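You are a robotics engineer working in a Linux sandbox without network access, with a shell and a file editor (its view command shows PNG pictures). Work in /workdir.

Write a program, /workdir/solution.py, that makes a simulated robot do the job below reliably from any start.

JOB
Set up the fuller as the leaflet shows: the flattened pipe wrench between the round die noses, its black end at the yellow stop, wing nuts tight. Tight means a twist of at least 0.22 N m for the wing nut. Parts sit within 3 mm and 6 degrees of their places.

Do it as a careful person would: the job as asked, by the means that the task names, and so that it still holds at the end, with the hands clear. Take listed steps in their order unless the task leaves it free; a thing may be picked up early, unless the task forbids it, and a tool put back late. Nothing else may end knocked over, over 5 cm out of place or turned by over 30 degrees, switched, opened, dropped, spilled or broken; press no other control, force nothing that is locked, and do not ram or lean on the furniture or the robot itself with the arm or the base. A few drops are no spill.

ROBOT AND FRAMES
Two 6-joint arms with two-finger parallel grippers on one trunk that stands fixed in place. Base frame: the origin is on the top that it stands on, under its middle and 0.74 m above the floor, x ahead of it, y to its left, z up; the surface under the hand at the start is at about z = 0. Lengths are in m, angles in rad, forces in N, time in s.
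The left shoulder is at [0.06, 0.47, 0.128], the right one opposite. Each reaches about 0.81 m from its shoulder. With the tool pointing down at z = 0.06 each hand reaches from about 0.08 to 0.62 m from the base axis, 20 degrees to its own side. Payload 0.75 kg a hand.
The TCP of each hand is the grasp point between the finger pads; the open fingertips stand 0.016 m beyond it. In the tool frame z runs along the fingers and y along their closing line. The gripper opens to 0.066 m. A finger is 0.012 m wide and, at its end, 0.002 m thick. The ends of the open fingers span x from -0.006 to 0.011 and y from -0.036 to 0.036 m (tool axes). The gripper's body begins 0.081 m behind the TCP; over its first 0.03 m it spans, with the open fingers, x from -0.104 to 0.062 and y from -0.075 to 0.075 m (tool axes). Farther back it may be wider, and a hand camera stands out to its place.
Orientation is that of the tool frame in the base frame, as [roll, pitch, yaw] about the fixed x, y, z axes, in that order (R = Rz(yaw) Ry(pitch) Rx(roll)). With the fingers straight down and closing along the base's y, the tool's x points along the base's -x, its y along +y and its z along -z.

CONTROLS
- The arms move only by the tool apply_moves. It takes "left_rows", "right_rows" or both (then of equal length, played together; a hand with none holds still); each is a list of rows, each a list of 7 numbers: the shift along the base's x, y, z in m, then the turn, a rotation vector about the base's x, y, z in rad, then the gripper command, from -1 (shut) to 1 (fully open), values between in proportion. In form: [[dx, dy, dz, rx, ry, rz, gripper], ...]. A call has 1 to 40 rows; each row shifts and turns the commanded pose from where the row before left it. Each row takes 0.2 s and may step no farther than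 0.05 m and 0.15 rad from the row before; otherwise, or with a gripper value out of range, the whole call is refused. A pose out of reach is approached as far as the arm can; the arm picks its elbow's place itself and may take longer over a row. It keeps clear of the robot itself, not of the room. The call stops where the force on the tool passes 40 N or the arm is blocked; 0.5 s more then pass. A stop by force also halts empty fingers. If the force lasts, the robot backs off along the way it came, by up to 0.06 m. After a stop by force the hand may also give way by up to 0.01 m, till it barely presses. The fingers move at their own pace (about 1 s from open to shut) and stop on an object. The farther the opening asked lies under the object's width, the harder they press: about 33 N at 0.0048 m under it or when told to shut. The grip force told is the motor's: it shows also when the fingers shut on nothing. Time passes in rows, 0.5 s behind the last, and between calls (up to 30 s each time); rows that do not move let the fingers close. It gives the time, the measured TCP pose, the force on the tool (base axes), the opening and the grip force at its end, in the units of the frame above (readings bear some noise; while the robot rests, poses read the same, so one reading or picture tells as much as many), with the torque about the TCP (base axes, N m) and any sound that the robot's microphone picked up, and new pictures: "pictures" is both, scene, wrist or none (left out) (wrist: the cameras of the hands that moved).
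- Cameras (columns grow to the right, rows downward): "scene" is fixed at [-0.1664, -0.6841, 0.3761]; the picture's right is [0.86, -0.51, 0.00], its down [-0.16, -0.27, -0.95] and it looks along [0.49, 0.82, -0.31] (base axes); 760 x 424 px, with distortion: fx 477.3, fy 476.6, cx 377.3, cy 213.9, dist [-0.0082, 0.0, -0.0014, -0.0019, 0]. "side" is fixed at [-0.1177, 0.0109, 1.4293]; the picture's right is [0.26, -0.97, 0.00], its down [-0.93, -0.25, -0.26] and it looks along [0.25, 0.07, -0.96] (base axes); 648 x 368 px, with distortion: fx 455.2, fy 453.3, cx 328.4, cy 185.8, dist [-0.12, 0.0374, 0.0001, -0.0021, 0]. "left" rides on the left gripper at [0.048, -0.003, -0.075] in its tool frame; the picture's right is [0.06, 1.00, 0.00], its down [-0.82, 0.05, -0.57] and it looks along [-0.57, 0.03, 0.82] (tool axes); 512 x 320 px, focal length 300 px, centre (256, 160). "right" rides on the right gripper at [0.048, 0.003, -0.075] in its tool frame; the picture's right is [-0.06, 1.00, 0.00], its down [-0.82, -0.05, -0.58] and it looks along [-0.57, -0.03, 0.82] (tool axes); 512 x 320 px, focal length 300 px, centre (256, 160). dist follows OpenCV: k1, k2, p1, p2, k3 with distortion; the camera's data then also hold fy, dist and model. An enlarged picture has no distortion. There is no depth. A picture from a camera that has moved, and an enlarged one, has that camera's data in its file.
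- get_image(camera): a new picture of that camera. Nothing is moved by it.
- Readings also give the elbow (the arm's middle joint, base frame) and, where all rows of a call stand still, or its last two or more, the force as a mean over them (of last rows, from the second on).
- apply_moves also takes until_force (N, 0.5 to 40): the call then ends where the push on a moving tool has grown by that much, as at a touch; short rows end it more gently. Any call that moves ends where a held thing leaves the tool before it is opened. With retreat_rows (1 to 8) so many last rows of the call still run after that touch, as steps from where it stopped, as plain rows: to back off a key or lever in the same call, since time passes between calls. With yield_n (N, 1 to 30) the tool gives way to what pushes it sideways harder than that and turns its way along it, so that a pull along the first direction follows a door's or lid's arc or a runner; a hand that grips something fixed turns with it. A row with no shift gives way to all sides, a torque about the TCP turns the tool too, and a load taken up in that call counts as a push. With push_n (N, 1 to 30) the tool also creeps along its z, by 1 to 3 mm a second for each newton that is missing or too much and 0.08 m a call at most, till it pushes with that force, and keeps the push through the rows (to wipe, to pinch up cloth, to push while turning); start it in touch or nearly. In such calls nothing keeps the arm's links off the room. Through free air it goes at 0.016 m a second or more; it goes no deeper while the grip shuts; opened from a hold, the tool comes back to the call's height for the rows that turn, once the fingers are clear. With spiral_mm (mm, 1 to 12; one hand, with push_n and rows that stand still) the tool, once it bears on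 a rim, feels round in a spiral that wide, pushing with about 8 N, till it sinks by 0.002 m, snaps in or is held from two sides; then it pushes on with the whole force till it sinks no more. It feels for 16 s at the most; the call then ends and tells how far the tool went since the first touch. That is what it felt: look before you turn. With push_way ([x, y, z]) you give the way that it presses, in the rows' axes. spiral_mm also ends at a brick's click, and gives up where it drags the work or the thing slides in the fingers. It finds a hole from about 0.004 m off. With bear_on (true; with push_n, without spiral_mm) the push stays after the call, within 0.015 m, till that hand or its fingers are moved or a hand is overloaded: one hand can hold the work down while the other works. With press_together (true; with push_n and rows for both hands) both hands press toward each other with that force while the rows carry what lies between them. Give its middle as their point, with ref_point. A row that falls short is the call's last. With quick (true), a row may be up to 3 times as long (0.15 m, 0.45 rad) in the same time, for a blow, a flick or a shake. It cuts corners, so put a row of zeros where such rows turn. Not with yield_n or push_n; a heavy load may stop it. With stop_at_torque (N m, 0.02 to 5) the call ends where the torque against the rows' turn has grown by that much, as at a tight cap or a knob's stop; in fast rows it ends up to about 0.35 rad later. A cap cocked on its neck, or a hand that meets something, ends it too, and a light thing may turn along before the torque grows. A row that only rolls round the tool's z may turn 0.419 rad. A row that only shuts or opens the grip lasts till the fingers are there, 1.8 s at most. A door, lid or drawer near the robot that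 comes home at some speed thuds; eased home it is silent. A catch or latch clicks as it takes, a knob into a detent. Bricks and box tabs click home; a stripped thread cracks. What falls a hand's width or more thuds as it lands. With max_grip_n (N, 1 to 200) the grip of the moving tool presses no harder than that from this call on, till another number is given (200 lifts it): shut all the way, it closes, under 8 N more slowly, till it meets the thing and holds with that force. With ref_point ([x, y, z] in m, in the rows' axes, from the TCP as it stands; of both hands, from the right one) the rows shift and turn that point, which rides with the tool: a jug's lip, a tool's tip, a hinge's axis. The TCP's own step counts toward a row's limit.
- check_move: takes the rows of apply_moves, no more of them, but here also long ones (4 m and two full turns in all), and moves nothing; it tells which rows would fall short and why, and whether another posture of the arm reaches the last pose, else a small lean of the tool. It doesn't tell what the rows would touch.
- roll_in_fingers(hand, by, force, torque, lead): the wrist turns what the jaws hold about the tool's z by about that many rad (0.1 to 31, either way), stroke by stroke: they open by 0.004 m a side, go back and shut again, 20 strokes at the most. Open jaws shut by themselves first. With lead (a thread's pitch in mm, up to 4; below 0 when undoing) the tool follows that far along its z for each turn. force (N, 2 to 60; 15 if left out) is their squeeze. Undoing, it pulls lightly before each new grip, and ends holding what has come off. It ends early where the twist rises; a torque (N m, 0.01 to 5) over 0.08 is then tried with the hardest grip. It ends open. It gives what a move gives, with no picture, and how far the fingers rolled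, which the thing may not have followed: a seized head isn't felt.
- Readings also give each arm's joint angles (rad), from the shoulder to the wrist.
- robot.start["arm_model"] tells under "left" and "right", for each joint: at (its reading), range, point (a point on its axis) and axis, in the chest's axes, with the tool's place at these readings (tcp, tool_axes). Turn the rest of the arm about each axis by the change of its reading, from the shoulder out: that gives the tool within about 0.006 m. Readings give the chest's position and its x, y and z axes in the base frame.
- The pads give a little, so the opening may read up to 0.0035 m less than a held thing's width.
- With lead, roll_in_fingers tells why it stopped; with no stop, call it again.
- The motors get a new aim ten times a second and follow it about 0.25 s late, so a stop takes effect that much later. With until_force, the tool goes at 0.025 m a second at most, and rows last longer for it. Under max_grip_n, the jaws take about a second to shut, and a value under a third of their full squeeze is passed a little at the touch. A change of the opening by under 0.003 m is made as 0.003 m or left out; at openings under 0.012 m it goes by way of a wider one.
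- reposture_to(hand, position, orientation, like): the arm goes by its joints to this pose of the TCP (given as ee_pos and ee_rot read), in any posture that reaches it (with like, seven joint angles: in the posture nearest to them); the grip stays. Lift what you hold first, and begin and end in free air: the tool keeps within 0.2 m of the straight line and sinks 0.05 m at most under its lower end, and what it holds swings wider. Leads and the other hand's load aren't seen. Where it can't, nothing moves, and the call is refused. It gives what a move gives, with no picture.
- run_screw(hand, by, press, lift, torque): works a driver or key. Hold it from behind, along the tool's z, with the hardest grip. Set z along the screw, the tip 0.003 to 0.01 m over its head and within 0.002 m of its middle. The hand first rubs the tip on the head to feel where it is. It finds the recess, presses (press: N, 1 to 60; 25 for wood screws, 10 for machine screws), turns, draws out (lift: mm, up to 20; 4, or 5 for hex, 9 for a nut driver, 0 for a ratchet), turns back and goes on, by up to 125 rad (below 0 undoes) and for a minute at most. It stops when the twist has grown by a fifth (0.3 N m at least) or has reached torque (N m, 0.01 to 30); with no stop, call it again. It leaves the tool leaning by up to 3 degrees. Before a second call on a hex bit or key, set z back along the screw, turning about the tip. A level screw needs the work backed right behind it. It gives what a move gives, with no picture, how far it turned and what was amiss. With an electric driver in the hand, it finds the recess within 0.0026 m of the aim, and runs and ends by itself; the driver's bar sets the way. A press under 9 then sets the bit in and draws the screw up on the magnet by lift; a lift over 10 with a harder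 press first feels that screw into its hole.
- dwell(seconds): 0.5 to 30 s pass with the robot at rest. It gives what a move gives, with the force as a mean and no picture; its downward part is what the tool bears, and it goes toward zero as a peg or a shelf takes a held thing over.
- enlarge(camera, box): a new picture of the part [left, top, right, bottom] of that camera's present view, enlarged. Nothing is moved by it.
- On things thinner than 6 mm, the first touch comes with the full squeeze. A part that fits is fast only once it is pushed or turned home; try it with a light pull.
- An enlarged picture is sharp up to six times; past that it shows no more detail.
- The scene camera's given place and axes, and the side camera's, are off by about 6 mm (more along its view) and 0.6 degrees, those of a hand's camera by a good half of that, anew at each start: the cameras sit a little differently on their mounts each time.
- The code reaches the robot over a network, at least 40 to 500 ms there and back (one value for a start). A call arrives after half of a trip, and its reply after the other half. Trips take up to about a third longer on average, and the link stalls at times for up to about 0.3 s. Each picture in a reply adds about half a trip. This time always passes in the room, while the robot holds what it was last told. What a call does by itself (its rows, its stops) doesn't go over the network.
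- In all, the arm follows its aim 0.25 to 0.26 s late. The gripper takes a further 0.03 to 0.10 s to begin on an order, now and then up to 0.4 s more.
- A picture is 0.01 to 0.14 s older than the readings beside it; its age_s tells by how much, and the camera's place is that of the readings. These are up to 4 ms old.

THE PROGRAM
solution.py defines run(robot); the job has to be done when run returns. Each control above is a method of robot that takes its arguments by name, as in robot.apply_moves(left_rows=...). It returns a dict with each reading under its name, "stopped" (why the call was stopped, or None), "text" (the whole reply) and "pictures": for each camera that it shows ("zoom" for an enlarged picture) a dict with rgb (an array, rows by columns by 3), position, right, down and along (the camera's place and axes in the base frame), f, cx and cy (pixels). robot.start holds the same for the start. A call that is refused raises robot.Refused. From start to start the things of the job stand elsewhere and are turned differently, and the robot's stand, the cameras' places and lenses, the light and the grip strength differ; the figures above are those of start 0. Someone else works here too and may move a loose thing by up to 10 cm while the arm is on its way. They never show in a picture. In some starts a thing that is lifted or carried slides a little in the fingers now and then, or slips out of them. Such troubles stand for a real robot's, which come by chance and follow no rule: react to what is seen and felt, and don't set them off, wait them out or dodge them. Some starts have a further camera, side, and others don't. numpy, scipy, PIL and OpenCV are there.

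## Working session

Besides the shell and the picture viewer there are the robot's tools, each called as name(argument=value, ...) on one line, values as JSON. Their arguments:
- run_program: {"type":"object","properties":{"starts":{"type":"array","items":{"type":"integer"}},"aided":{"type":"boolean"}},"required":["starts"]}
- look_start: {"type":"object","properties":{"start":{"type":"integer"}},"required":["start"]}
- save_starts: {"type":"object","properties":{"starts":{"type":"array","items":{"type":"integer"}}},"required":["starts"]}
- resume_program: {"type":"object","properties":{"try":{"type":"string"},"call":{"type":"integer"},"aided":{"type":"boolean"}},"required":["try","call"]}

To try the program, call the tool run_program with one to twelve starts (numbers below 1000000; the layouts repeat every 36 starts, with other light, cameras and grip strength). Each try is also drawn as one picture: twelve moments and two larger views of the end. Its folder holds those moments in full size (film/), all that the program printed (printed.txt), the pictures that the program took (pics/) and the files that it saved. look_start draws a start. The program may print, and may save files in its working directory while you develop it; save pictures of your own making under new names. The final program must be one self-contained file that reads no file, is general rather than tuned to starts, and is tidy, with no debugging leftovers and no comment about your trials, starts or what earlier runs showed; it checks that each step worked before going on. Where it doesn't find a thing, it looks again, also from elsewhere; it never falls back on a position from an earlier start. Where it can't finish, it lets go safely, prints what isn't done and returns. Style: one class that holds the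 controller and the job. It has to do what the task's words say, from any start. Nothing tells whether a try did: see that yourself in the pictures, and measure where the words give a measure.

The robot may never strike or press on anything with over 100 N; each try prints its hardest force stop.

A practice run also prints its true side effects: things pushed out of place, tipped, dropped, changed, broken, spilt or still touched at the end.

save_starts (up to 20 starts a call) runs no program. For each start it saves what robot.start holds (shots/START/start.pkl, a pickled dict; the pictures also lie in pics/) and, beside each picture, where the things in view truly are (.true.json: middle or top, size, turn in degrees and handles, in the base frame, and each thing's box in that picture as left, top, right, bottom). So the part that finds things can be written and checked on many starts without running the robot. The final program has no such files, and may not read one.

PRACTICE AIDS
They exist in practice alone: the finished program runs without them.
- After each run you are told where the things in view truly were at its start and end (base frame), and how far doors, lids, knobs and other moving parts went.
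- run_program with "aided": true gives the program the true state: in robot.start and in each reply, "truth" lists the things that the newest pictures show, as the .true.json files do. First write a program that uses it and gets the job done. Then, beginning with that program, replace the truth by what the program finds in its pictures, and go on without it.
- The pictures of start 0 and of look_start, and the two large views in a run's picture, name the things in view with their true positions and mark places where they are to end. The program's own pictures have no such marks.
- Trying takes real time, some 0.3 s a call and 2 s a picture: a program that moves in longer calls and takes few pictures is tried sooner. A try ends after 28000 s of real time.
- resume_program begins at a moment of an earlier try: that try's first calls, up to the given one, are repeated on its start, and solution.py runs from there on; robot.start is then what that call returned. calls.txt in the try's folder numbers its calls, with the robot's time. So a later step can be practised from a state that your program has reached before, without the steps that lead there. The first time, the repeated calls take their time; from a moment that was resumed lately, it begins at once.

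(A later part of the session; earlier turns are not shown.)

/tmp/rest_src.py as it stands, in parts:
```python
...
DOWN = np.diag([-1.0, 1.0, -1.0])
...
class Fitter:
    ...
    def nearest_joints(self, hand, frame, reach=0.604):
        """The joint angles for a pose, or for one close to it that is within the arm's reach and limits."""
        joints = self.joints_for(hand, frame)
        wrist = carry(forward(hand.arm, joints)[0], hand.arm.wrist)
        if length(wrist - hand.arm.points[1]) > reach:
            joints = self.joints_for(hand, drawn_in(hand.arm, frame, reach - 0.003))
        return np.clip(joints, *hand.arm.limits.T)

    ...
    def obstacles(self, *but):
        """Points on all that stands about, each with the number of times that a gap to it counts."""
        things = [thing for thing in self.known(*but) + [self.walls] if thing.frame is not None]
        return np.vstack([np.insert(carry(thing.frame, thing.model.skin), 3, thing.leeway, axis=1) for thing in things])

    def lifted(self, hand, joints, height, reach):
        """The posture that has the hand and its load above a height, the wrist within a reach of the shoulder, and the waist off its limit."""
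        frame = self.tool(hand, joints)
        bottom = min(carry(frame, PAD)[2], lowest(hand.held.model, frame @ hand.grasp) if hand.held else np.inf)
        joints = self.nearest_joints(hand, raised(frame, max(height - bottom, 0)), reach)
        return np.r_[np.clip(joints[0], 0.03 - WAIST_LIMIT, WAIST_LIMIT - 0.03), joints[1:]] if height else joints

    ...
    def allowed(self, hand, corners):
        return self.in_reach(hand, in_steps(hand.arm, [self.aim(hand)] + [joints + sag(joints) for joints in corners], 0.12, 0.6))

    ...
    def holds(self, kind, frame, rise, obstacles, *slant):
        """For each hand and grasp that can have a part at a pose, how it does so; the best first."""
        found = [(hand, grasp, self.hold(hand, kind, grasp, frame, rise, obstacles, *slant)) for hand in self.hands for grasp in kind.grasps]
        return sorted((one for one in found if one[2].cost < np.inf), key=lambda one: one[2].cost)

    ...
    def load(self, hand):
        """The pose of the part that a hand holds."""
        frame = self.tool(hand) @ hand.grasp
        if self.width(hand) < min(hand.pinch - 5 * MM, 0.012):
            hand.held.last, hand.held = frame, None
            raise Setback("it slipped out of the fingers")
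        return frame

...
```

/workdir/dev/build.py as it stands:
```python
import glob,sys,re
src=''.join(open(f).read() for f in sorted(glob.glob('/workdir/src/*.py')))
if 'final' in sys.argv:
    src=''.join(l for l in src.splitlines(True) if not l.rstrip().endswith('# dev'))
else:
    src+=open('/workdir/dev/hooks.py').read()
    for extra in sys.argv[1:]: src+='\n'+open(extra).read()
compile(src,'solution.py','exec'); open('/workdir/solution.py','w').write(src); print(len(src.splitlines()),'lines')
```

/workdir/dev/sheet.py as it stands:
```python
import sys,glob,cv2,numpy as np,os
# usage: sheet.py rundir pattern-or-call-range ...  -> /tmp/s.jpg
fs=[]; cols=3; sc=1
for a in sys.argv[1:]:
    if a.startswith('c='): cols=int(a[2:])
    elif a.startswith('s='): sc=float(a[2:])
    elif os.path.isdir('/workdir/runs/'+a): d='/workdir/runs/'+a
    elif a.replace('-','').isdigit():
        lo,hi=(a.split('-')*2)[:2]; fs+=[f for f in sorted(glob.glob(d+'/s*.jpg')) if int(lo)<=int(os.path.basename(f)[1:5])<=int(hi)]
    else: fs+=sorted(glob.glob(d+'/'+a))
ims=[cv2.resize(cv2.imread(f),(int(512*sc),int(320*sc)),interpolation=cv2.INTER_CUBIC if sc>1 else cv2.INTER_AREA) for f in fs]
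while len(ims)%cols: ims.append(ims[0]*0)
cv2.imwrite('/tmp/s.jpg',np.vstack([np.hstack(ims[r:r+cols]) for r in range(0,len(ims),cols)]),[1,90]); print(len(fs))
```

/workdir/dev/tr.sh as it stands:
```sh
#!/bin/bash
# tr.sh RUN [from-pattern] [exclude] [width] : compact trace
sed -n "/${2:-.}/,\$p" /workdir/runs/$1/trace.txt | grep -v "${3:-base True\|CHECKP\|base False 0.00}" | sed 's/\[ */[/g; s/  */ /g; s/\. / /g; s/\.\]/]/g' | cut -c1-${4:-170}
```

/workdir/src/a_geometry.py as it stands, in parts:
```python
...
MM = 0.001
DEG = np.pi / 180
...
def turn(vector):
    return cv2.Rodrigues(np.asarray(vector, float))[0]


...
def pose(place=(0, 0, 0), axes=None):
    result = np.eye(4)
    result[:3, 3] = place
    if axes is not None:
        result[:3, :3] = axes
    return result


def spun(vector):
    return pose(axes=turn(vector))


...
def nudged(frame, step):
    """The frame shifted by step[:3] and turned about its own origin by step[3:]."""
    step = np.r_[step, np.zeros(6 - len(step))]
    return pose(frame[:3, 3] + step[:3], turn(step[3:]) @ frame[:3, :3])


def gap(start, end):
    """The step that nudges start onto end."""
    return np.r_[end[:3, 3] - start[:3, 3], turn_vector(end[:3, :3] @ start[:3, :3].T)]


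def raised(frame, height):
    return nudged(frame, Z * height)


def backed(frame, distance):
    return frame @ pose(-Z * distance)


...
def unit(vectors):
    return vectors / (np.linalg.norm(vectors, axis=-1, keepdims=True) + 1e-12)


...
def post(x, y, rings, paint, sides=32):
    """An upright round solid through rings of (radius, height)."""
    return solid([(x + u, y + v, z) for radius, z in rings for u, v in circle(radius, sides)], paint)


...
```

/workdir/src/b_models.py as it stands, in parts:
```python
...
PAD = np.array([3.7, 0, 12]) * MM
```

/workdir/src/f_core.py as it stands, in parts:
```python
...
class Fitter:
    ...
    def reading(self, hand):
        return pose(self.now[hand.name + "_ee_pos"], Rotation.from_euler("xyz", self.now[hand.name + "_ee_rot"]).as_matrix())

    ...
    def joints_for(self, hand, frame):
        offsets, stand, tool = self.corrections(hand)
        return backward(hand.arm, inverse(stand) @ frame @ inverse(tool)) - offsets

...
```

```bash
cd /workdir; bash dev/tr.sh 037_start111 . "base True\|CHECKP\|base False 0.00\|refused" | head -60
```

```text
26 368s LEG sleeve right 38.44 False 22.00 20.00 start 26.96 lean -22 
26 368s tight route 0.99
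30 422s sight sleeve p0.93 0.66 [-2.8 0.1 -0.9 -0.3 -0.7 2.8]
32 425s sight sleeve p0.89 0.62 [-1 -0.7 0.7 2 0.6 -0.4]
37 430s sight sleeve p0.86 0.59 [-0.3 -0.3 -0 -1.3 -0.3 0.9]
41 433s short [1.7 2 -9.8 -3.7 -7.3 -4.2]
41 433s SETBACK the hand does not get to it
100 435s SETBACK no hand can take it
101 501s tight route 0.61
113 522s examine [(0.62, [-155, -146, 11], [-1.0, -0.0, -0.0], 0), (0.45, [-65, -341, -1], [-0.0, -0.0, 1.0], 0), (0.45, [-155, -177, 11], [-1.0, -0.0, 0.1], 0)]
113 522s SETBACK no hand can take it
121 559s examine [(0.36, [-64, -340, -1], [-0.0, 0.0, 1.0], 0), (0.2, [-98, -368, 12], [-1.0, -0.0, -0.0], 0), (0.18, [-131, -72, 21], [0.4, -0.0, 0.9], 16)]
133 584s examine [(0.65, [-160, -188, 11], [-1.0, 0.0, -0.0], 0), (0.35, [-65, -340, -1], [-0.0, 0.0, 1.0], 0), (0.14, [-106, -341, 11], [-1.0, -0.0, 0.0], 0)]
133 584s SETBACK no hand can take it
141 620s examine [(0.35, [-64, -340, -1], [-0.0, -0.0, 1.0], 0)]
153 643s examine [(0.62, [-155, -197, 11], [-1.0, 0.0, 0.0], 0), (0.34, [-65, -341, -1], [-0.0, -0.0, 1.0], 0), (0.2, [-105, -142, 38], [0.9, 0.0, -0.4], 7)]
153 643s SETBACK no hand can take it
157 676s examine [(0.4, [-64, -340, -1], [-0.0, -0.0, 1.0], 0), (0.24, [-105, -318, 26], [-1.0, 0.0, -0.0], 15), (0.19, [-100, -366, 12], [-1.0, -0.0, -0.0], 0)]
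169 697s examine [(0.63, [-160, -194, 11], [-1.0, 0.0, -0.0], 0), (0.34, [-65, -341, -1], [-0.0, -0.0, 1.0], 0), (0.14, [-107, -341, 11], [-1.0, 0.0, 0.0], 0)]
169 697s SETBACK no hand can take it
173 730s examine [(0.37, [-64, -340, -1], [-0.0, -0.0, 1.0], 0), (0.2, [-99, -371, 11], [-1.0, -0.0, 0.0], 0), (0.17, [-158, 88, 11], [-1.0, -0.0, 0.0], 0)]
185 753s examine [(0.61, [-155, -139, 11], [-1.0, -0.0, -0.0], 0), (0.35, [-65, -341, -1], [-0.0, -0.0, 1.0], 0), (0.33, [-155, -357, 11], [-1.0, -0.0, -0.0], 0)]
185 753s SETBACK no hand can take it
193 789s examine [(0.36, [-64, -341, -1], [-0.0, -0.0, 1.0], 0), (0.22, [-96, -369, 12], [-1.0, -0.0, 0.0], 1)]
205 813s examine [(0.42, [-161, -198, 11], [-1.0, 0.0, -0.0], 0), (0.35, [-65, -341, -1], [-0.0, -0.0, 1.0], 0), (0.31, [-158, -171, 10], [-1.0, -0.0, 0.1], 0)]
239 874s sleeve [(0.33, [-65, -340, 0], [-0.0, 0.0, 1.0], 0), (0.19, [591, -494, 0], [0.0, -0.0, 1.0], 0), (0.11, [402, -272, 0], [-0.0, -0.0, 1.0], 0)]
260 874s LEG sleeve right 48.39 False 22.00 20.00 start 35.91 lean -22 
260 874s tight route 0.91
265 937s sight sleeve p0.92 0.67 [-0.1 -0.4 -1 0.5 -1.6 0 ]
267 940s sight sleeve p0.90 0.58 [0 0.3 0.7 4.7 2.4 -0.2]
272 944s sight sleeve p0.91 0.61 [-0.3 -0.1 0.1 -0.3 0.3 0.6]
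276 948s short [-0.2 1.9 -9.6 -5.7 -4.3 8.5]
276 948s SETBACK the hand does not get to it
297 950s LEG sleeve right 62.50 False 22.00 20.00 start 47.02 lean -22 
301 1000s sight sleeve p0.76 0.48 [1.2 0.3 0.2 1.6 -0.1 -0.5]
303 1002s sight sleeve p0.91 0.62 [-0.7 -0.3 -0.1 -0.3 0.7 0.2]
308 1007s sight sleeve p0.84 0.57 [-0.5 -0.1 -0.1 -1.2 0.1 1.9]
312 1010s short [0.4 0.4 -7.1 -0.2 -1.5 4.9]
312 1010s SETBACK the hand does not get to it
347 1012s LEG sleeve right 45.62 False 22.00 40.00 start 28.94 lean -32 
347 1012s tight route 0.21
351 1084s END cpu 1104.40
```

```bash
cd /workdir; python3 - <<'E'
import pickle,numpy as np
np.set_printoptions(precision=3,suppress=True,linewidth=200)
s=pickle.load(open('shots/3/start.pkl','rb')); m=s['arm_model']['right']
for k in m: print(k,np.array(m[k]).tolist() if k!='x' else '')
E
python3 dev/sheet.py 037_start111 113-133 c=3 s=1
```

```text
at [0.22759, -0.17575, 0.0, 1.58773, -0.00087, 1.74865, 0.22567]
range [[-3.05433, 3.05433], [-1.81514, 1.22173], [0.0, 0.0], [0.03491, 3.10669], [-3.05433, 3.05433], [-1.8326, 2.19911], [-3.05433, 3.05433]]
point [[0.06, -0.47, -0.048], [0.06, -0.47, 0.0], [0.06, -0.47, 0.0], [0.066, -0.4686, 0.3058], [0.2584, -0.4241, 0.3375], [0.3546, -0.4018, 0.3533], [0.3527, -0.4023, 0.2486]]
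axis [[0.0, 0.0, 1.0], [-0.2256, 0.9742, 0.0], [0.0, 0.0, 0.0], [-0.2256, 0.9742, 0.0], [0.962, 0.2228, 0.1582], [-0.2255, 0.9743, -0.0009], [-0.0182, -0.0051, -0.9998]]
slides [False, False, False, False, False, False, False]
tcp [0.3511, -0.4028, 0.1536]
tool_axes [[-0.9998, -0.0009, 0.0174], [-0.001, 1.0, -0.0051], [-0.0174, -0.0051, -0.9998]]
8
```

View /tmp/s.jpg

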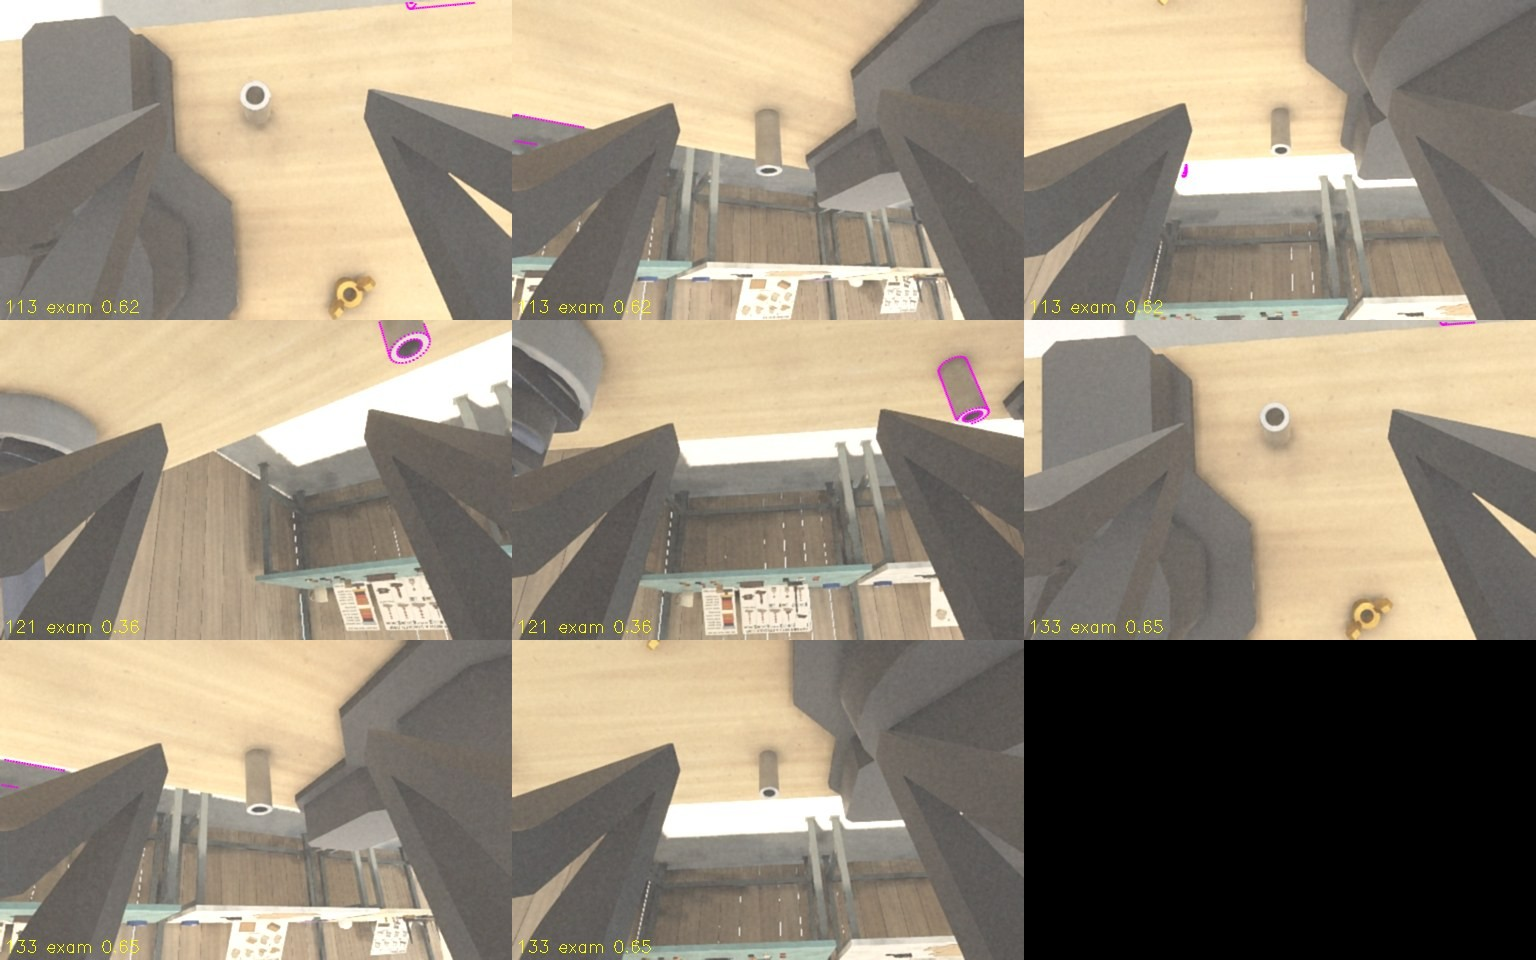

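```bash
cd /workdir; cat > /tmp/x_post.py <<'E'
RESUME='/workdir/runs/035_start111/c0241.pkl'
MAX_CALLS=2000
def EXPERIMENT(F):
    h=F.hands[1]; out=[]; F.trace=lambda *a:None
    for tilt in (0,20,40,55,70):
        for az in (np.arange(0,360,30) if tilt else [0]):
            for roll in (0,90,180,270):
                axes=turn(Z*az*DEG)@DOWN@turn(Y*tilt*DEG)@turn(Z*roll*DEG)
                tool=pose(np.array([-0.064,-0.34,0.04])-axes@PAD,axes)
                g=gap(F.reading(h),tool)
                t=F.robot.check_move(right_rows=[[*g.tolist(),1]])['text']
                out.append((tilt,az,roll,tool,t))
    pickle.dump(out,open('post.pkl','wb'))
E
python3 dev/build.py /tmp/x_post.py
```

```text
1883 lines
```

resume_program(try="035_start111", call=241)

```text
start 111: the program ran to its end; ended at 393 s after 196 calls; force stops 0; side effects: none; picture: runs/038_start111/film.png
truly, at the start (base frame, m): short round-nosed die middle [0.25, -0.3, 0.021], turned -90.0 degrees; stock rest middle [0.163, 0.035, 0.023], turned -9.0 degrees; flattened pipe wrench middle [0.081, 0.245, 0.008], turned 21.0 degrees; die guide middle [0.269, 0.189, 0.013], turned -23.0 degrees; long round-nosed die middle [0.32, -0.38, 0.036], turned -90.0 degrees; spacer sleeve middle [-0.06, -0.34, 0.027], turned -139.0 degrees; spacer sleeve middle [0.186, -0.08, 0.027], turned 62.0 degrees; wing nut middle [0.098, -0.276, 0.012], turned -54.0 degrees; wing nut middle [0.193, -0.265, 0.012], turned -95.0 degrees; short flat die middle [0.25, -0.38, 0.021], turned -90.0 degrees; long flat die middle [0.32, -0.3, 0.036], turned -90.0 degrees; work gloves middle [0.611, 0.467, 0.013], turned -90.0 degrees
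truly, at the end (base frame, m): short round-nosed die middle [0.28, -0.02, 0.029], turned -90.0 degrees; stock rest middle [0.18, -0.02, 0.035], turned -90.0 degrees; flattened pipe wrench middle [0.217, -0.03, 0.054], turned -90.0 degrees; die guide middle [0.269, 0.189, 0.013], turned -23.0 degrees; long round-nosed die middle [0.32, -0.38, 0.036], turned -90.0 degrees; spacer sleeve middle [-0.06, -0.34, 0.027], turned -139.0 degrees; spacer sleeve middle [0.28, -0.095, 0.039], turned 17.0 degrees; wing nut middle [0.098, -0.276, 0.012], turned -54.0 degrees; wing nut middle [0.193, -0.265, 0.012], turned -95.0 degrees; leaflet middle [0.492, -0.07, 0.133], turned -90.0 degrees; long flat die middle [0.32, -0.3, 0.036], turned -90.0 degrees; short flat die middle [0.25, -0.38, 0.021], turned -90.0 degrees; work gloves middle [0.611, 0.467, 0.013], turned -90.0 degrees
```

```bash
cd /workdir; python3 - <<'E'
import pickle,numpy as np,glob
np.set_printoptions(precision=2,suppress=True,linewidth=200)
O=pickle.load(open(sorted(glob.glob('runs/*/post.pkl'))[-1],'rb'))
print(O[0][4][:400])
for tilt,az,roll,tool,t in O:
    if 'no clear posture' not in t or 'it does with' in t: print(tilt,az,roll,'z',tool[:3,2],'x',tool[:3,0],t[-110:].replace('\n',' '))
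print(len(O))
E
```

```text
right hand would fall short: row 1 (row 1: the arm would meet the robot's body; short by 0.228 m and 0.576 rad; no clear posture reaches the last pose from here)
40 0 90 z [-0.64  0.   -0.77] x [-0.  1.  0.] aches the last pose from here; it does with the tool turned by [-0.297, 0.367, 0.227] rad about the base axes)
40 0 270 z [-0.64  0.   -0.77] x [ 0. -1. -0.] eaches the last pose from here; it does with the tool turned by [-0.14, 0.192, 0.122] rad about the base axes)
40 30 270 z [-0.56 -0.32 -0.77] x [ 0.5  -0.87 -0.  ] aches the last pose from here; it does with the tool turned by [-0.244, 0.454, 0.017] rad about the base axes)
55 0 90 z [-0.82  0.   -0.57] x [-0.  1.  0.] reaches the last pose from here; it does with the tool turned by [-0.157, 0.0, 0.209] rad about the base axes)
55 0 270 z [-0.82  0.   -0.57] x [ 0. -1. -0.] reaches the last pose from here; it does with the tool turned by [-0.157, 0.0, 0.209] rad about the base axes)
55 30 270 z [-0.71 -0.41 -0.57] x [ 0.5  -0.87 -0.  ] reaches the last pose from here; it does with the tool turned by [-0.122, 0.227, 0.0] rad about the base axes)
70 0 270 z [-0.94  0.   -0.34] x [ 0. -1. -0.] aches the last pose from here; it does with the tool turned by [-0.07, -0.175, 0.175] rad about the base axes)
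70 30 270 z [-0.81 -0.47 -0.34] x [ 0.5  -0.87 -0.  ] every row is in reach
70 60 270 z [-0.47 -0.81 -0.34] x [ 0.87 -0.5  -0.  ] aches the last pose from here; it does with the tool turned by [0.087, 0.157, -0.489] rad about the base axes)
196
```

```bash
cd /workdir; cat > /tmp/x_l3.py <<'E'
RESUME='/workdir/runs/035_start111/c0241.pkl'
MAX_CALLS=2000
def EXPERIMENT(F):
    part=[p for p in F.parts if p.name=='sleeve' and p.goal is None][0]
    part.frame[:2,3]=(-0.0645,-0.340)
    h=F.hands[1]; obstacles=F.obstacles(part); out=[]
    F.trace=lambda *a:None
    C=[]
    for spin,(lean,aside) in itertools.product((0,3.75,7.5,11.25),[(0,-1),(-12,-1),(-22,-1),(-32,-1),(-42,-1),(-52,-1),(12,-1),(22,-1),(32,-1),(42,-1)]):
        for hand,grasp,start in F.holds(part.kind, part.frame@spun(Z*spin*DEG),0.025,obstacles,lean,aside):
            C.append((start.cost,spin,lean,aside,grasp,start))
    C.sort(key=lambda c:c[0]); print(len(C))
    for cost,spin,lean,aside,grasp,start in C[:260]:
        best=-1
        for m in (0,3,6,9,12,16):
            tool=start.frame@start.grip
            tool=nudged(tool,unit(h.arm.points[1,:2]-backed(tool,0.08)[:2,3])*m*MM)
            way=[F.nearest_joints(h,f) for f in [backed(tool,b) for b in (0.07,0.05,0.03,0.02,0.01,0.005,0)]+[raised(tool,u) for u in (0.014,0.028)]]
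            pre=[F.lifted(h,j,0.2,0.55) for j in (h.joints,way[0])]
            if not F.allowed(h,pre+way): break
            best=m
        out.append((cost,spin,lean,aside,start.frame@start.grip,best,F.joints_for(h,start.frame@start.grip)))
    pickle.dump(out,open('l3.pkl','wb'))
E
python3 dev/build.py /tmp/x_l3.py
```

```text
1893 lines
```

resume_program(try="035_start111", call=241)

```text
start 111: the program ran to its end; ended at 426 s after 196 calls; force stops 0; side effects: none; picture: runs/039_start111/film.png
truly, at the start (base frame, m): short round-nosed die middle [0.25, -0.3, 0.021], turned -90.0 degrees; stock rest middle [0.163, 0.035, 0.023], turned -9.0 degrees; flattened pipe wrench middle [0.081, 0.245, 0.008], turned 21.0 degrees; die guide middle [0.269, 0.189, 0.013], turned -23.0 degrees; long round-nosed die middle [0.32, -0.38, 0.036], turned -90.0 degrees; spacer sleeve middle [-0.06, -0.34, 0.027], turned -139.0 degrees; spacer sleeve middle [0.186, -0.08, 0.027], turned 62.0 degrees; wing nut middle [0.098, -0.276, 0.012], turned -54.0 degrees; wing nut middle [0.193, -0.265, 0.012], turned -95.0 degrees; short flat die middle [0.25, -0.38, 0.021], turned -90.0 degrees; long flat die middle [0.32, -0.3, 0.036], turned -90.0 degrees; work gloves middle [0.611, 0.467, 0.013], turned -90.0 degrees
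truly, at the end (base frame, m): short round-nosed die middle [0.28, -0.02, 0.029], turned -90.0 degrees; stock rest middle [0.18, -0.02, 0.035], turned -90.0 degrees; flattened pipe wrench middle [0.217, -0.03, 0.054], turned -90.0 degrees; die guide middle [0.269, 0.189, 0.013], turned -23.0 degrees; long round-nosed die middle [0.32, -0.38, 0.036], turned -90.0 degrees; spacer sleeve middle [-0.06, -0.34, 0.027], turned -139.0 degrees; spacer sleeve middle [0.28, -0.095, 0.039], turned 17.0 degrees; wing nut middle [0.098, -0.276, 0.012], turned -54.0 degrees; wing nut middle [0.193, -0.265, 0.012], turned -95.0 degrees; leaflet middle [0.492, -0.07, 0.133], turned -90.0 degrees; long flat die middle [0.32, -0.3, 0.036], turned -90.0 degrees; short flat die middle [0.25, -0.38, 0.021], turned -90.0 degrees; work gloves middle [0.611, 0.467, 0.013], turned -90.0 degrees
131
```

```bash
cd /workdir; python3 - <<'E'
import pickle,numpy as np,glob
np.set_printoptions(precision=2,suppress=True,linewidth=200)
O=pickle.load(open(sorted(glob.glob('runs/*/l3.pkl'))[-1],'rb'))
for cost,spin,lean,aside,tool,best,j in O:
    if best>=0: print('%.1f'%cost,spin,lean,'margin',best,'z',tool[:3,2],'y',tool[:3,1],j)
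print(len(O))
E
```

```text
19.7 7.5 -32 margin 6 z [-0.76 -0.08 -0.65] y [-0.26 -0.88  0.4 ] [ 1.32 -0.18  2.75  0.93  1.13 -2.01]
20.3 7.5 -32 margin 0 z [-0.76 -0.08 -0.65] y [-0.26 -0.88  0.4 ] [ 1.32 -0.14  2.76  0.95  1.1  -2.04]
22.3 3.75 -42 margin 6 z [-0.8  -0.18 -0.57] y [-0.18 -0.84  0.51] [ 1.3  -0.03  2.69  0.91  1.21 -2.04]
22.7 3.75 -42 margin 0 z [-0.8  -0.18 -0.57] y [-0.18 -0.84  0.51] [ 1.3   0.    2.7   0.93  1.19 -2.07]
23.1 11.25 -52 margin 12 z [-0.76 -0.25 -0.61] y [-0.63  0.02  0.78] [ 1.31 -0.03  2.69  0.82  1.21 -0.94]
23.4 0 -42 margin 6 z [-0.81 -0.12 -0.57] y [-0.23 -0.83  0.51] [ 1.27 -0.06  2.73  0.94  1.2  -2.03]
23.9 0 -42 margin 0 z [-0.81 -0.12 -0.57] y [-0.23 -0.83  0.51] [ 1.27 -0.02  2.73  0.96  1.17 -2.07]
24.1 7.5 -52 margin 9 z [-0.82 -0.22 -0.53] y [-0.26 -0.68  0.68] [ 1.29  0.04  2.67  0.9   1.24 -1.83]
24.4 0 -42 margin 3 z [-0.83 -0.28 -0.48] y [ 0.06 -0.9   0.43] [ 1.32  0.1   2.62  0.9   1.3  -2.29]
24.7 11.25 -42 margin 0 z [-0.85 -0.23 -0.48] y [ 0.   -0.9   0.43] [ 1.29  0.08  2.66  0.93  1.29 -2.29]
24.8 7.5 -52 margin 9 z [-0.82 -0.22 -0.53] y [-0.26 -0.68  0.68] [ 1.29  0.07  2.67  0.9   1.22 -1.86]
24.8 11.25 -42 margin 0 z [-0.82 -0.07 -0.57] y [-0.29 -0.81  0.51] [ 1.24 -0.08  2.76  0.97  1.18 -2.03]
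24.8 7.5 -52 margin 3 z [-0.76 -0.3  -0.58] y [-0.64  0.19  0.74] [ 1.31  0.02  2.66  0.8   1.24 -0.77]
24.9 0 -42 margin 3 z [-0.83 -0.28 -0.48] y [ 0.06 -0.9   0.43] [ 1.32  0.13  2.62  0.9   1.28 -2.31]
24.9 7.5 -52 margin 6 z [-0.77 -0.2  -0.6 ] y [-0.63  0.06  0.78] [ 1.27 -0.05  2.72  0.85  1.19 -0.94]
25.3 3.75 -52 margin 0 z [-0.83 -0.17 -0.53] y [-0.3  -0.67  0.68] [ 1.26  0.02  2.7   0.92  1.23 -1.83]
25.7 0 -52 margin 6 z [-0.84 -0.26 -0.47] y [-0.09 -0.79  0.6 ] [ 1.29  0.11  2.64  0.9   1.3  -2.06]
26.2 3.75 -52 margin 0 z [-0.83 -0.17 -0.53] y [-0.3  -0.67  0.68] [ 1.26  0.05  2.71  0.93  1.2  -1.87]
26.4 0 -52 margin 3 z [-0.84 -0.26 -0.47] y [-0.09 -0.79  0.6 ] [ 1.29  0.15  2.64  0.91  1.27 -2.09]
26.9 0 -22 margin 0 z [-0.88 -0.36 -0.32] y [ 0.34 -0.93  0.13] [ 1.31  0.27  2.56  0.91  1.42 -2.77]
26.9 11.25 -52 margin 6 z [-0.86 -0.21 -0.47] y [-0.14 -0.79  0.6 ] [ 1.26  0.09  2.67  0.93  1.28 -2.07]
27.2 0 -22 margin 0 z [-0.88 -0.36 -0.32] y [ 0.34 -0.93  0.13] [ 1.31  0.3   2.56  0.91  1.4  -2.8 ]
27.6 11.25 -52 margin 0 z [-0.86 -0.21 -0.47] y [-0.14 -0.79  0.6 ] [ 1.26  0.13  2.67  0.94  1.26 -2.1 ]
28.5 7.5 -52 margin 6 z [-0.86 -0.33 -0.39] y [ 0.09 -0.86  0.5 ] [ 1.31  0.2   2.59  0.9   1.36 -2.28]
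28.6 7.5 -52 margin 3 z [-0.87 -0.15 -0.47] y [-0.19 -0.78  0.6 ] [ 1.22  0.07  2.71  0.96  1.26 -2.08]
28.7 7.5 -52 margin 6 z [-0.86 -0.33 -0.39] y [ 0.09 -0.86  0.5 ] [ 1.31  0.23  2.59  0.9   1.34 -2.31]
29.1 3.75 -52 margin 0 z [-0.88 -0.27 -0.39] y [ 0.04 -0.86  0.5 ] [ 1.27  0.18  2.63  0.92  1.34 -2.29]
29.6 3.75 -52 margin 0 z [-0.88 -0.27 -0.39] y [ 0.04 -0.86  0.5 ] [ 1.27  0.22  2.63  0.93  1.32 -2.32]
30.2 3.75 -52 margin 0 z [-0.88 -0.1  -0.47] y [-0.24 -0.76  0.6 ] [ 1.18  0.05  2.74  0.99  1.24 -2.08]
30.7 3.75 -32 margin 0 z [-0.89 -0.35 -0.29] y [ 0.31 -0.93  0.18] [ 1.3   0.32  2.56  0.92  1.41 -2.76]
32.3 11.25 -52 margin 0 z [-0.89 -0.35 -0.31] y [ 0.21 -0.89  0.39] [ 1.29  0.28  2.57  0.91  1.42 -2.5 ]
33.0 11.25 -42 margin 3 z [-0.88 -0.4  -0.25] y [ 0.34 -0.91  0.23] [ 1.32  0.33  2.53  0.9   1.47 -2.7 ]
37.1 0 -52 margin 0 z [-0.9  -0.38 -0.21] y [ 0.32 -0.91  0.27] [ 1.3   0.37  2.54  0.91  1.49 -2.69]
131
```

```bash
cd /workdir; cat src/c_vision.py
```

```text
# ---------------------------------------------------------------- pictures

# Each paint against the table's colour: mean and spread of warmth, greenness and lightness (logarithms).
PAINTS = {BLUE: ((-0.68, -0.06, -0.47), (0.11, 0.04, 0.3)), YELLOW: ((0.4, 0.15, -0.25), (0.14, 0.06, 0.3)),
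          GREEN: ((-0.32, 0.16, -0.5), (0.1, 0.06, 0.3)), RED: ((0.18, -0.29, -0.47), (0.15, 0.08, 0.3)),
          BRASS: ((0.34, 0.085, -0.3), (0.11, 0.055, 0.35)), BLACK: ((-0.31, -0.06, -0.68), (0.1, 0.04, 0.2)),
          STEEL: ((-0.29, -0.04, -0.18), (0.1, 0.035, 0.25)), WOOD: ((0.11, -0.035, -0.38), (0.06, 0.03, 0.2)),
          PAPER: ((-0.3, -0.03, 0.25), (0.08, 0.035, 0.2))}
# The warmth and greenness that all paints fade to in the shade.
HAZE = (-0.35, -0.05)
# How well a model has to explain a picture.
CONVINCING, FAINT, DOUBTFUL = 0.42, 0.3, 0.2


def camera_of(picture):
    u, _, v = np.linalg.svd(np.c_[picture["right"], picture["down"], picture["along"]])
    return pose(picture["position"], u @ v)


def project(view, points):
    """Pixels of points that are given in the camera's frame."""
    return points[..., :2] / np.maximum(points[..., 2:], 0.005) * view.focal + view.centre


def rays(view, pixels):
    return np.c_[(pixels - view.centre) / view.focal, np.ones(len(pixels))] @ view.frame[:3, :3].T


def on_level(view, pixels, height):
    """Where the pixels' rays meet a level plane."""
    ways = rays(view, pixels)
    return view.frame[:3, 3] + ways * (height - view.frame[2, 3]) / np.minimum(ways[:, 2:], -0.02)


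def sample(image, pixels):
    flat = pixels.reshape(-1, 2).astype(np.float32)
    padded = np.pad(flat, ((0, 1024 - len(flat) % 1024), (0, 0))).reshape(-1, 1024, 2)
    values = cv2.remap(image, padded, None, cv2.INTER_LINEAR).reshape(-1, *image.shape[2:])
    return values[:len(flat)].reshape(*pixels.shape[:-1], *image.shape[2:])


def finger_points(points, side, width):
    return (points + Y * width / 2) * (1, side, 1)


def make_view(picture, frame, mount, width, table):
    """A hand camera's picture, prepared for fitting. Mount is the camera's pose in the tool frame."""
    rgb = cv2.GaussianBlur(picture["rgb"].astype(np.float32), (0, 0), 0.8) / np.float32(table)
    view = Record(rgb=rgb, focal=picture["f"], centre=np.array([picture["cx"], picture["cy"]]) - 0.5, frame=frame, blurred={})
    free = np.ones(rgb.shape[:2], np.uint8)
    for side, points in itertools.product(BOTH, FINGER):
        pixels = project(view, carry(inverse(mount), finger_points(points, side, width)))
        cv2.fillConvexPoly(free, cv2.convexHull(pixels.round().astype(np.int32)), 0)
    view.free = cv2.erode(free, np.ones((5, 5), np.uint8), borderValue=0).astype(np.float32)
    red, green, blue = np.moveaxis(np.log(rgb + 0.01), 2, 0)
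    hues, lightness, view.likeness = (red - blue, green - (red + blue) / 2), (red + green + blue) / 3, {}
    for paint, (mean, spread) in PAINTS.items():
        lighter = lightness - mean[2]
        misses = [(hue - own - 0.7 * (own - haze) * np.minimum(lighter, 0)) / sigma for hue, own, haze, sigma in zip(hues, mean, HAZE, spread)]
        view.likeness[paint] = 1 / (1 + (sum(miss ** 2 for miss in misses + [lighter / spread[2]]) / 4) ** 3)
    return view


def likeness(view, pixels, paints):
    """How well the picture matches each row's paint at that row's pixels."""
    result = np.zeros(pixels.shape[:-1], np.float32)
    for paint in np.unique(paints).astype(int):
        result[paints == paint] = sample(view.likeness[paint], pixels[paints == paint])
    return result


def unhidden(view, model, frame, points, others):
    """Which of a model's points the view shows, with the fingers, the model itself and other things in the way."""
    seen = carry(inverse(view.frame) @ frame, points)
    shown = (seen[:, 2] > 0.02) & (sample(view.free, project(view, seen)) > 0.99)
    for other, place in [(model, frame)] + list(others):
        into = inverse(place)
        shown[shown] = ~hidden(other.solids, carry(into @ frame, points[shown]), carry(into, view.frame[:3, 3]))
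    return shown


def outline(view, model, frame, others=()):
    """The edge samples that a view shows: their points and pixels, outward normals in the picture, and paints."""
    edges = model.edges
    to_eye = carry(inverse(frame), view.frame[:3, 3]) - edges[:, :3]
    first, second = (to_eye * edges[:, 6:9]).sum(axis=1) > 0, (to_eye * edges[:, 9:12]).sum(axis=1) > 0
    keep = np.where(model.smooth, first != second, first | second)
    keep[keep] = unhidden(view, model, frame, edges[keep, :3], others)
    edges, into = edges[keep], inverse(view.frame) @ frame
    pixels, ahead, outside = (project(view, carry(into, edges[:, :3] + 1e-4 * way))
                              for way in (0, edges[:, 3:6], edges[:, 6:9] + edges[:, 9:12]))
    normals = unit(ahead - pixels)[:, ::-1] * (1, -1)
    normals *= np.where((normals * (outside - pixels)).sum(axis=1, keepdims=True) < 0, -1, 1)
    weights = np.clip(np.linalg.norm(ahead - pixels, axis=1) * model.spacing / 1e-4 / 4, 0.05, 1)
    return Record(points=edges[:, :3], pixels=pixels, normals=normals, paints=edges[:, 12], rim=(first != second)[keep], weights=weights)


def seek(view, line, reach):
    """For each edge sample, the offset (px) along its normal to the likeliest edge in the picture, and the trust in it."""
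    steps = np.arange(-reach - 2, reach + 2.01, 0.5)
    pixels = line.pixels[:, None] + steps[:, None] * line.normals[:, None]
    along = line.normals[:, None, ::-1] * (1, -1)
    profile = sum(sample(view.rgb, pixels + shift * along) for shift in (-1.5, 0, 1.5)) / 3
    slope = np.linalg.norm(profile[:, 2:] - profile[:, :-2], axis=2)
    before, peak, after = slope[:, 2:-4], slope[:, 3:-3], slope[:, 4:-2]
    painted = likeness(view, pixels, line.paints)
    inner, outer = painted[:, :-8], painted[:, 8:]
    match = np.where(line.rim[:, None], inner * (1 - 0.6 * outer), 0.7 * np.maximum(inner, outer))
    trust = peak ** 2 / (peak ** 2 + 0.02 ** 2) * (0.2 + 0.8 * match) * (peak >= before) * (peak > after)
    trust *= sample(view.free, pixels[:, 4:-4]) > 0.99
    best = (trust * np.exp(-0.5 * (steps[4:-4] / (0.6 * reach)) ** 2)).argmax(axis=1)
    rows = np.arange(len(best))
    before, peak, after = before[rows, best], peak[rows, best], after[rows, best]
    return steps[4:-4][best] + 0.25 * (before - after) / np.minimum(before - 2 * peak + after, -1e-9), trust[rows, best]


def pull(view, points, normals, pivot):
    """How far (px) points move along their normals for each part of a step of their thing about the pivot."""
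    seen = carry(inverse(view.frame), points)
    slope = (np.c_[normals, -(normals * seen[:, :2]).sum(axis=1) / seen[:, 2]] * view.focal / seen[:, 2:]) @ view.frame[:3, :3].T
    return np.c_[slope, np.cross(points - pivot, slope)]


def spread_of(*sigmas):
    """The information matrix of independent errors."""
    return np.diag(1 / np.hstack(sigmas) ** 2)


def fit(view, model, frame, expected, prior, reaches=(6, 4, 3, 2, 2), others=()):
    """Pull a model from a first pose onto a view's edges, held by the prior to the pose that is expected."""
    seen, support, count = np.zeros((6, 6)), 0.0, 0.0
    for reach in reaches:
        line = outline(view, model, frame, others)
        count = line.weights.sum()
        if count < 3:
            return Record(frame=frame, seen=np.zeros((6, 6)), support=0.0, count=count)
        offsets, trust = seek(view, line, reach)
        slopes = pull(view, carry(frame, line.points), line.normals, frame[:3, 3])
        noise = 1.0 + 0.25 * reach
        step = np.zeros(6)
        for scale in (0.6 * reach, 0.35 * reach, 0.3 * reach):
            misses = offsets - slopes @ step
            weights = line.weights * trust / (1 + (misses / scale) ** 2) ** 2 / noise ** 2
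            seen = slopes.T @ (slopes * weights[:, None])
            step = np.linalg.solve(seen + prior, slopes.T @ (weights * offsets) + prior @ gap(frame, expected))
        frame = nudged(frame, step)
        support = (line.weights * trust * np.exp(-0.5 * (misses / 0.9) ** 2)).sum() / count
    return Record(frame=frame, seen=seen, support=support, count=count)


def coverage(view, model, frame, others=()):
    """The share of a model's shown faces that have their paint, and the share of its front that is shown."""
    to_eye = unit(carry(inverse(frame), view.frame[:3, 3]) - model.faces[:, :3])
    facing = (to_eye * model.faces[:, 3:6]).sum(axis=1)
    faces, facing = model.faces[facing > 0], facing[facing > 0]
    shown = unhidden(view, model, frame, faces[:, :3], others)
    if not shown.any():
        return 0.0, 0.0
    pixels = project(view, carry(inverse(view.frame) @ frame, faces[shown, :3]))
    return np.average(likeness(view, pixels, faces[shown, 6]), weights=facing[shown]), facing[shown].sum() / facing.sum()


def slide(view, model, frame, reach, others=(), count=1):
    """Scores and poses, best first, that lay the model on the picture when it is shifted across it by up to reach px."""
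    line = outline(view, model, frame, others)
    line = Record(**{name: values[::len(line.pixels) // 120 + 1] for name, values in vars(line).items()})
    if len(line.pixels) < 6:
        return []
    level = int(np.clip(np.log2(reach / 6), 0, 3))
    step = 1.25 * 2 ** level
    offsets = step * np.arange(-(reach // step), reach // step + 1)
    shifts = np.dstack(np.meshgrid(offsets, offsets))
    pixels = line.pixels[:, None, None] + shifts
    normals = line.normals[:, None, None] * max(step, 1.6)
    if level not in view.blurred:
        view.blurred[level] = cv2.GaussianBlur(view.rgb, (0, 0), 0.35 * step)
    contrast = np.linalg.norm(np.subtract(*sample(view.blurred[level], np.array([pixels + 0.7 * normals, pixels - 0.7 * normals]))), axis=-1)
    inner, outer = likeness(view, pixels - normals, line.paints), likeness(view, pixels + normals, line.paints)
    match = np.where(line.rim[:, None, None], inner * (1 - 0.6 * outer), 0.7 * np.maximum(inner, outer))
    free = sample(view.free, pixels) * line.weights[:, None, None]
    scores = (free * contrast / (contrast + 0.06) * (0.2 + 0.8 * match)).sum(axis=0) / (free.sum(axis=0) + 0.3 * line.weights.sum())
    peaks = np.flatnonzero(scores >= cv2.dilate(scores, np.ones((5, 5))))
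    depth = carry(inverse(view.frame) @ frame, line.points)[:, 2].mean()
    return [(scores.flat[peak], nudged(frame, view.frame[:3, :2] @ shifts.reshape(-1, 2)[peak] * depth / view.focal))
            for peak in peaks[np.argsort(-scores.ravel()[peaks])[:count]]]


def refit(view, model, expected, firm, loose, others, guesses=()):
    """The model fitted where it is expected under the firm prior; or round there under the loose one, if that fits clearly better."""
    stayed = fit(view, model, expected, expected, firm, (5, 3, 2, 2), others)
    starts = [expected, *guesses] + [frame for _, frame in slide(view, model, expected, 30, others, 2)]
    moved = max((fit(view, model, start, expected, loose, (12, 8, 5, 3, 2, 2), others) for start in starts), key=lambda one: one.support)
    stayed.note = moved.note = "%.2f %.2f%s" % (stayed.support, moved.support, " SLID" * bool(moved.support > stayed.support + 0.08))  # dev
    return moved if moved.support > stayed.support + 0.08 else stayed


def rate(view, model, frame, others, floor=0.0, play=1, reaches=(5, 3, 2, 2)):
    """A model fitted near a pose, standing on a floor and tilting by about play degrees, and how convincing that is."""
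    prior = spread_of([8 * MM] * 2, 2 * MM, [play * DEG] * 2, 8 * DEG)
    found = fit(view, model, frame, raised(frame, floor - lowest(model, frame)), prior, reaches, others)
    painted, found.shown = coverage(view, model, found.frame, others)
    found.score = found.support * np.sqrt(painted)
    found.painted = painted  # dev
    return found


def confirm(views, model, frame, others, floor=0.0, play=1):
    """A find: the score of a pose over all views that show it, and that pose as the best of them sees it."""
    fits = []
    for view in views:
        distance = length(frame[:3, 3] - view.frame[:3, 3])
        if distance < 0.7 and coverage(view, model, frame, others)[1] > 0.35:
            found = rate(view, model, frame, others, floor)
            fits.append((found.shown ** 2 * (0.4 / max(distance, 0.2)) ** 2, found))
    score = sum(weight * found.score for weight, found in fits) / (sum(weight for weight, _ in fits) + 0.15)
    best = max(fits, key=lambda one: one[0] * one[1].score ** 2)[1].frame if fits else frame
    return Record(score=score, frame=best, floor=floor, play=play)


def settle(views, model, frame, others):
    """The find for a thing that may lie any way and on top of others, from a pose that suits the first of the views."""
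    ray = frame[:3, 3] - views[0].frame[:3, 3]
    frame = max((nudged(frame, ray / ray[2] * height) for height in np.arange(0, 0.03, 0.005)),
                key=lambda start: sum(score for view in views[1:] for score, _ in slide(view, model, start, 6)))
    prior = spread_of([8 * MM] * 2, 5 * MM, [15 * DEG] * 3)
    for view in views * 2:
        found = fit(view, model, frame, frame, prior, (6, 4, 3, 2), others)
        frame, prior = found.frame, np.linalg.inv(np.linalg.inv(prior + found.seen) + np.diag(np.r_[[1.5 * MM] * 3, [1.5 * DEG] * 3] ** 2))
    return confirm(views, model, frame, others, max(lowest(model, frame), 0), 5)


def sunk(model, frame, others):
    """The share of a thing that would be inside others. The rack is left out, as its model has no slots."""
    inside = [depth_in(piece, carry(inverse(place) @ frame, model.skin)) > 3 * MM
              for other, place in others for piece in other.solids if piece.paint != WOOD]
    return np.any(inside, axis=0).mean()


def patches(view, paint, masks):
    """The middle and the area (px) of each patch of a paint outside the masks, which are solids with their poses."""
    mask = ((view.likeness[paint] > 0.5) & (view.free > 0.5)).astype(np.uint8)
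    for piece, frame in masks:
        seen = carry(inverse(view.frame) @ frame, piece.points)
        if seen[:, 2].max() > 0.05:
            corners = cv2.convexHull(np.clip(project(view, seen), -9e3, 9e3).round().astype(np.int32))
            cv2.fillConvexPoly(mask, corners, 0)
            cv2.polylines(mask, [corners], True, 0, 5)
    mask = cv2.morphologyEx(cv2.morphologyEx(mask, cv2.MORPH_CLOSE, np.ones((3, 3))), cv2.MORPH_OPEN, np.ones((3, 3)))
    _, _, stats, middles = cv2.connectedComponentsWithStats(mask)
    return list(zip(middles[1:], stats[1:, cv2.CC_STAT_AREA]))


def clues(views, kind, masks):
    """The patches over the bench that have a kind's paint and about its size, the plainest first."""
    found = []
    for view in views:
        for middle, area in patches(view, kind.paint, masks):
            place = on_level(view, middle[None], kind.key[2])[0]
            distance = length(place - view.frame[:3, 3])
            share = area * (distance / view.focal) ** 2 / kind.area
            if 0.15 < share < 2.2 and distance < 0.7 and -0.17 < place[0] < 0.62 and abs(place[1]) < 0.65:
                found.append(Record(view=view, middle=middle, place=place, size=np.sqrt(area), plainness=min(share, 0.9) / distance))
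    return sorted(found, key=lambda clue: -clue.plainness)


def guesses(clue, kind, stances, others):
    """Poses on the table that would explain a clue, the likeliest first."""
    found = []
    for lying in stances:
        for yaw in np.arange(0, 2 * np.pi / (kind.turns if abs(lying[2, 2]) > 0.99 else 1) - 1e-6, 15 * DEG):
            frame = spun(Z * yaw) @ lying
            key = carry(frame, kind.key)
            frame = nudged(frame, on_level(clue.view, clue.middle[None], key[2])[0] - key)
            found += slide(clue.view, kind.model, frame, max(10, 0.55 * clue.size), others)
    return [frame for _, frame in sorted(found, key=lambda guess: -guess[0])]


def apart(kind, one, other):
    return length(carry(one, kind.model.middle) - carry(other, kind.model.middle))


def distinct(kind, finds):
    """The best find at each place, best first."""
    finds = sorted(finds, key=lambda find: -find.score)
    return [find for index, find in enumerate(finds) if all(apart(kind, find.frame, better.frame) > 0.02 for better in finds[:index])]


def spot(views, kind, others, stances, wanted=1):
    """The finds of things of a kind that lie on the table in one of the stances, best first."""
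    finds, tried, prior = [], [], spread_of([0.02] * 2, 2 * MM, [1 * DEG] * 2, 15 * DEG)
    for clue in clues(views, kind, [(piece, frame) for model, frame in others for piece in model.solids]):
        explained = any(find.score > CONVINCING and length((clue.place - carry(find.frame, kind.key))[:2]) < 0.02 + np.sqrt(kind.area) / 2 for find in finds)
        if explained or sum(length(clue.place - place) < 0.025 for place in tried) >= 3 or len(tried) >= 12 * wanted:
            continue
        tried.append(clue.place)
        near = [fit(clue.view, kind.model, frame, frame, prior, (12, 8, 5) if clue.size > 25 else (5,), others).frame
                for frame in guesses(clue, kind, stances, others)[:4]]
        fits = [rate(clue.view, kind.model, frame, others) for frame in near]
        if fits:
            finds.append(confirm(views, kind.model, max(fits, key=lambda found: found.score * found.shown ** 0.25).frame, others))
    return distinct(kind, finds)


def scrutinise(views, kind, others, stances):
    """The finds, in close views from several sides, of things of a kind that lie about like one of the stances, on whatever it is."""
    hue, finds, tried = np.array(PAINTS[kind.paint][0][:2]), [], []
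    masks = [(piece, frame) for model, frame in others for piece in model.solids if length(hue - PAINTS[piece.paint][0][:2]) < 0.15]
    for clue in clues(views, kind, masks):
        if sum(length(clue.place - place) < 0.025 for place in tried) < 2 and len(tried) < 5:
            tried.append(clue.place)
            ordered = sorted(views, key=lambda view: view is not clue.view)
            finds += [settle(ordered, kind.model, frame, others) for frame in guesses(clue, kind, stances, ())[:4 + len(stances) // 4]]
    return finds


def table_colour(pictures):
    pixels = np.vstack([picture["rgb"][:80:2, ::2].reshape(-1, 3) for picture in pictures]).astype(float) + 1
    warmth = np.log(pixels[:, 0] / pixels[:, 2])
    counts, bounds = np.histogram(warmth, np.arange(-0.1, 0.9, 0.01))
    commonest = bounds[np.convolve(counts, np.ones(9), "same").argmax()]
    return np.median(pixels[abs(warmth - commonest) < 0.08], axis=0)


def find_leaflet(views):
    """The pose at which the leaflet's front covers the most paper, and has the least just outside its rim."""
    across, up = (grid.ravel() for grid in np.meshgrid(np.linspace(-1.1, 1.1, 12), np.linspace(-0.1, 1.1, 8)))
    foot, top = np.array(LEAFLET_PROFILE[:2]) * MM
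    points = np.c_[foot[0] + up * (top[0] - foot[0]), across * LEAFLET_HALF_WIDTH * MM, up * top[1]]
    inside = (abs(across) < 1) & (up > 0) & (up < 1)
    best, spans = np.array([0.62, 0.0, 0.0]), np.array([0.21, 0.35, 35 * DEG])
    for _ in range(3):
        trials = best + spans * np.array(list(itertools.product(np.linspace(-1, 1, 11), repeat=3)))
        placed = np.array([carry(pose((x, y, 0), turn(Z * yaw)), points) for x, y, yaw in trials])
        scores = np.zeros(len(trials))
        for view in views:
            pixels = project(view, carry(inverse(view.frame), placed))
            paper = sample(cv2.blur(cv2.dilate(view.likeness[PAPER], np.ones((5, 5))), (13, 13)), pixels)
            scores += (sample(view.free, pixels) * np.where(inside, paper - 0.4, -0.7 * paper)).sum(axis=1)
        best, spans = trials[scores.argmax()], spans / 3.5
    return pose((*best[:2], 0), turn(Z * best[2])) if scores.max() > 5 else None


def fit_mount(pictures, mount, width):
    """The camera's true pose in the tool frame, from the outline of the open fingers in its pictures."""
    grey = cv2.GaussianBlur(np.mean([picture["rgb"].mean(axis=2) for picture in pictures], axis=0).astype(np.float32), (0, 0), 0.7)
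    view = Record(focal=pictures[0]["f"], centre=np.array([pictures[0]["cx"], pictures[0]["cy"]]) - 0.5, frame=np.eye(4))
    shares = np.linspace(0.1, 0.9, 12)[:, None]
    lines = [(side, finger_points(a + shares * (b - a), side, width)) for side in BOTH for a, b in FINGER_LINES]
    points, prior = np.vstack([line for _, line in lines]), spread_of([4 * MM] * 3, [0.3 * DEG] * 3)
    tool = inverse(mount)
    for reach in (36, 30, 20, 12, 8, 4, 3, 2):
        pixels = project(view, carry(tool, points))
        ends = pixels.reshape(len(lines), -1, 2)
        normals = np.repeat(unit(ends[:, -1] - ends[:, 0])[:, ::-1] * (1, -1) * [[side] for side, _ in lines], len(shares), axis=0)
        steps = np.arange(-reach, reach + 0.01, 0.25)
        places = pixels[:, None] + steps[:, None] * normals[:, None]
        profile, inside = sample(grey, places), sample(np.ones_like(grey), places) > 0.99
        rise = np.log((profile[:, 6:] + 1) / (profile[:, :-6] + 1)) * inside[:, 6:] * inside[:, :-6]
        rise = rise if reach > 4 else rise * (profile[:, 6:] + profile[:, :-6])
        offsets, found = steps[3:-3][rise.argmax(axis=1)], rise.max(axis=1) > 0.3 * np.median(rise.max(axis=1))
        slopes, step = pull(view, carry(tool, points), normals, np.zeros(3)), np.zeros(6)
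        about_camera = np.r_[np.zeros(3), gap(tool, inverse(mount))[3:]]
        about_camera[:3] = (inverse(mount) @ inverse(tool))[:3, 3]
        for scale in (1.0, 0.4, 0.2, 0.1):
            weights = found / (1 + ((offsets - slopes @ step) / (scale * reach + 0.2)) ** 2) ** 2
            step = np.linalg.solve(slopes.T @ (slopes * weights[:, None]) + prior, slopes.T @ (weights * offsets) + prior @ about_camera)
        tool = pose(step[:3], turn(step[3:])) @ tool
    return inverse(tool)
```

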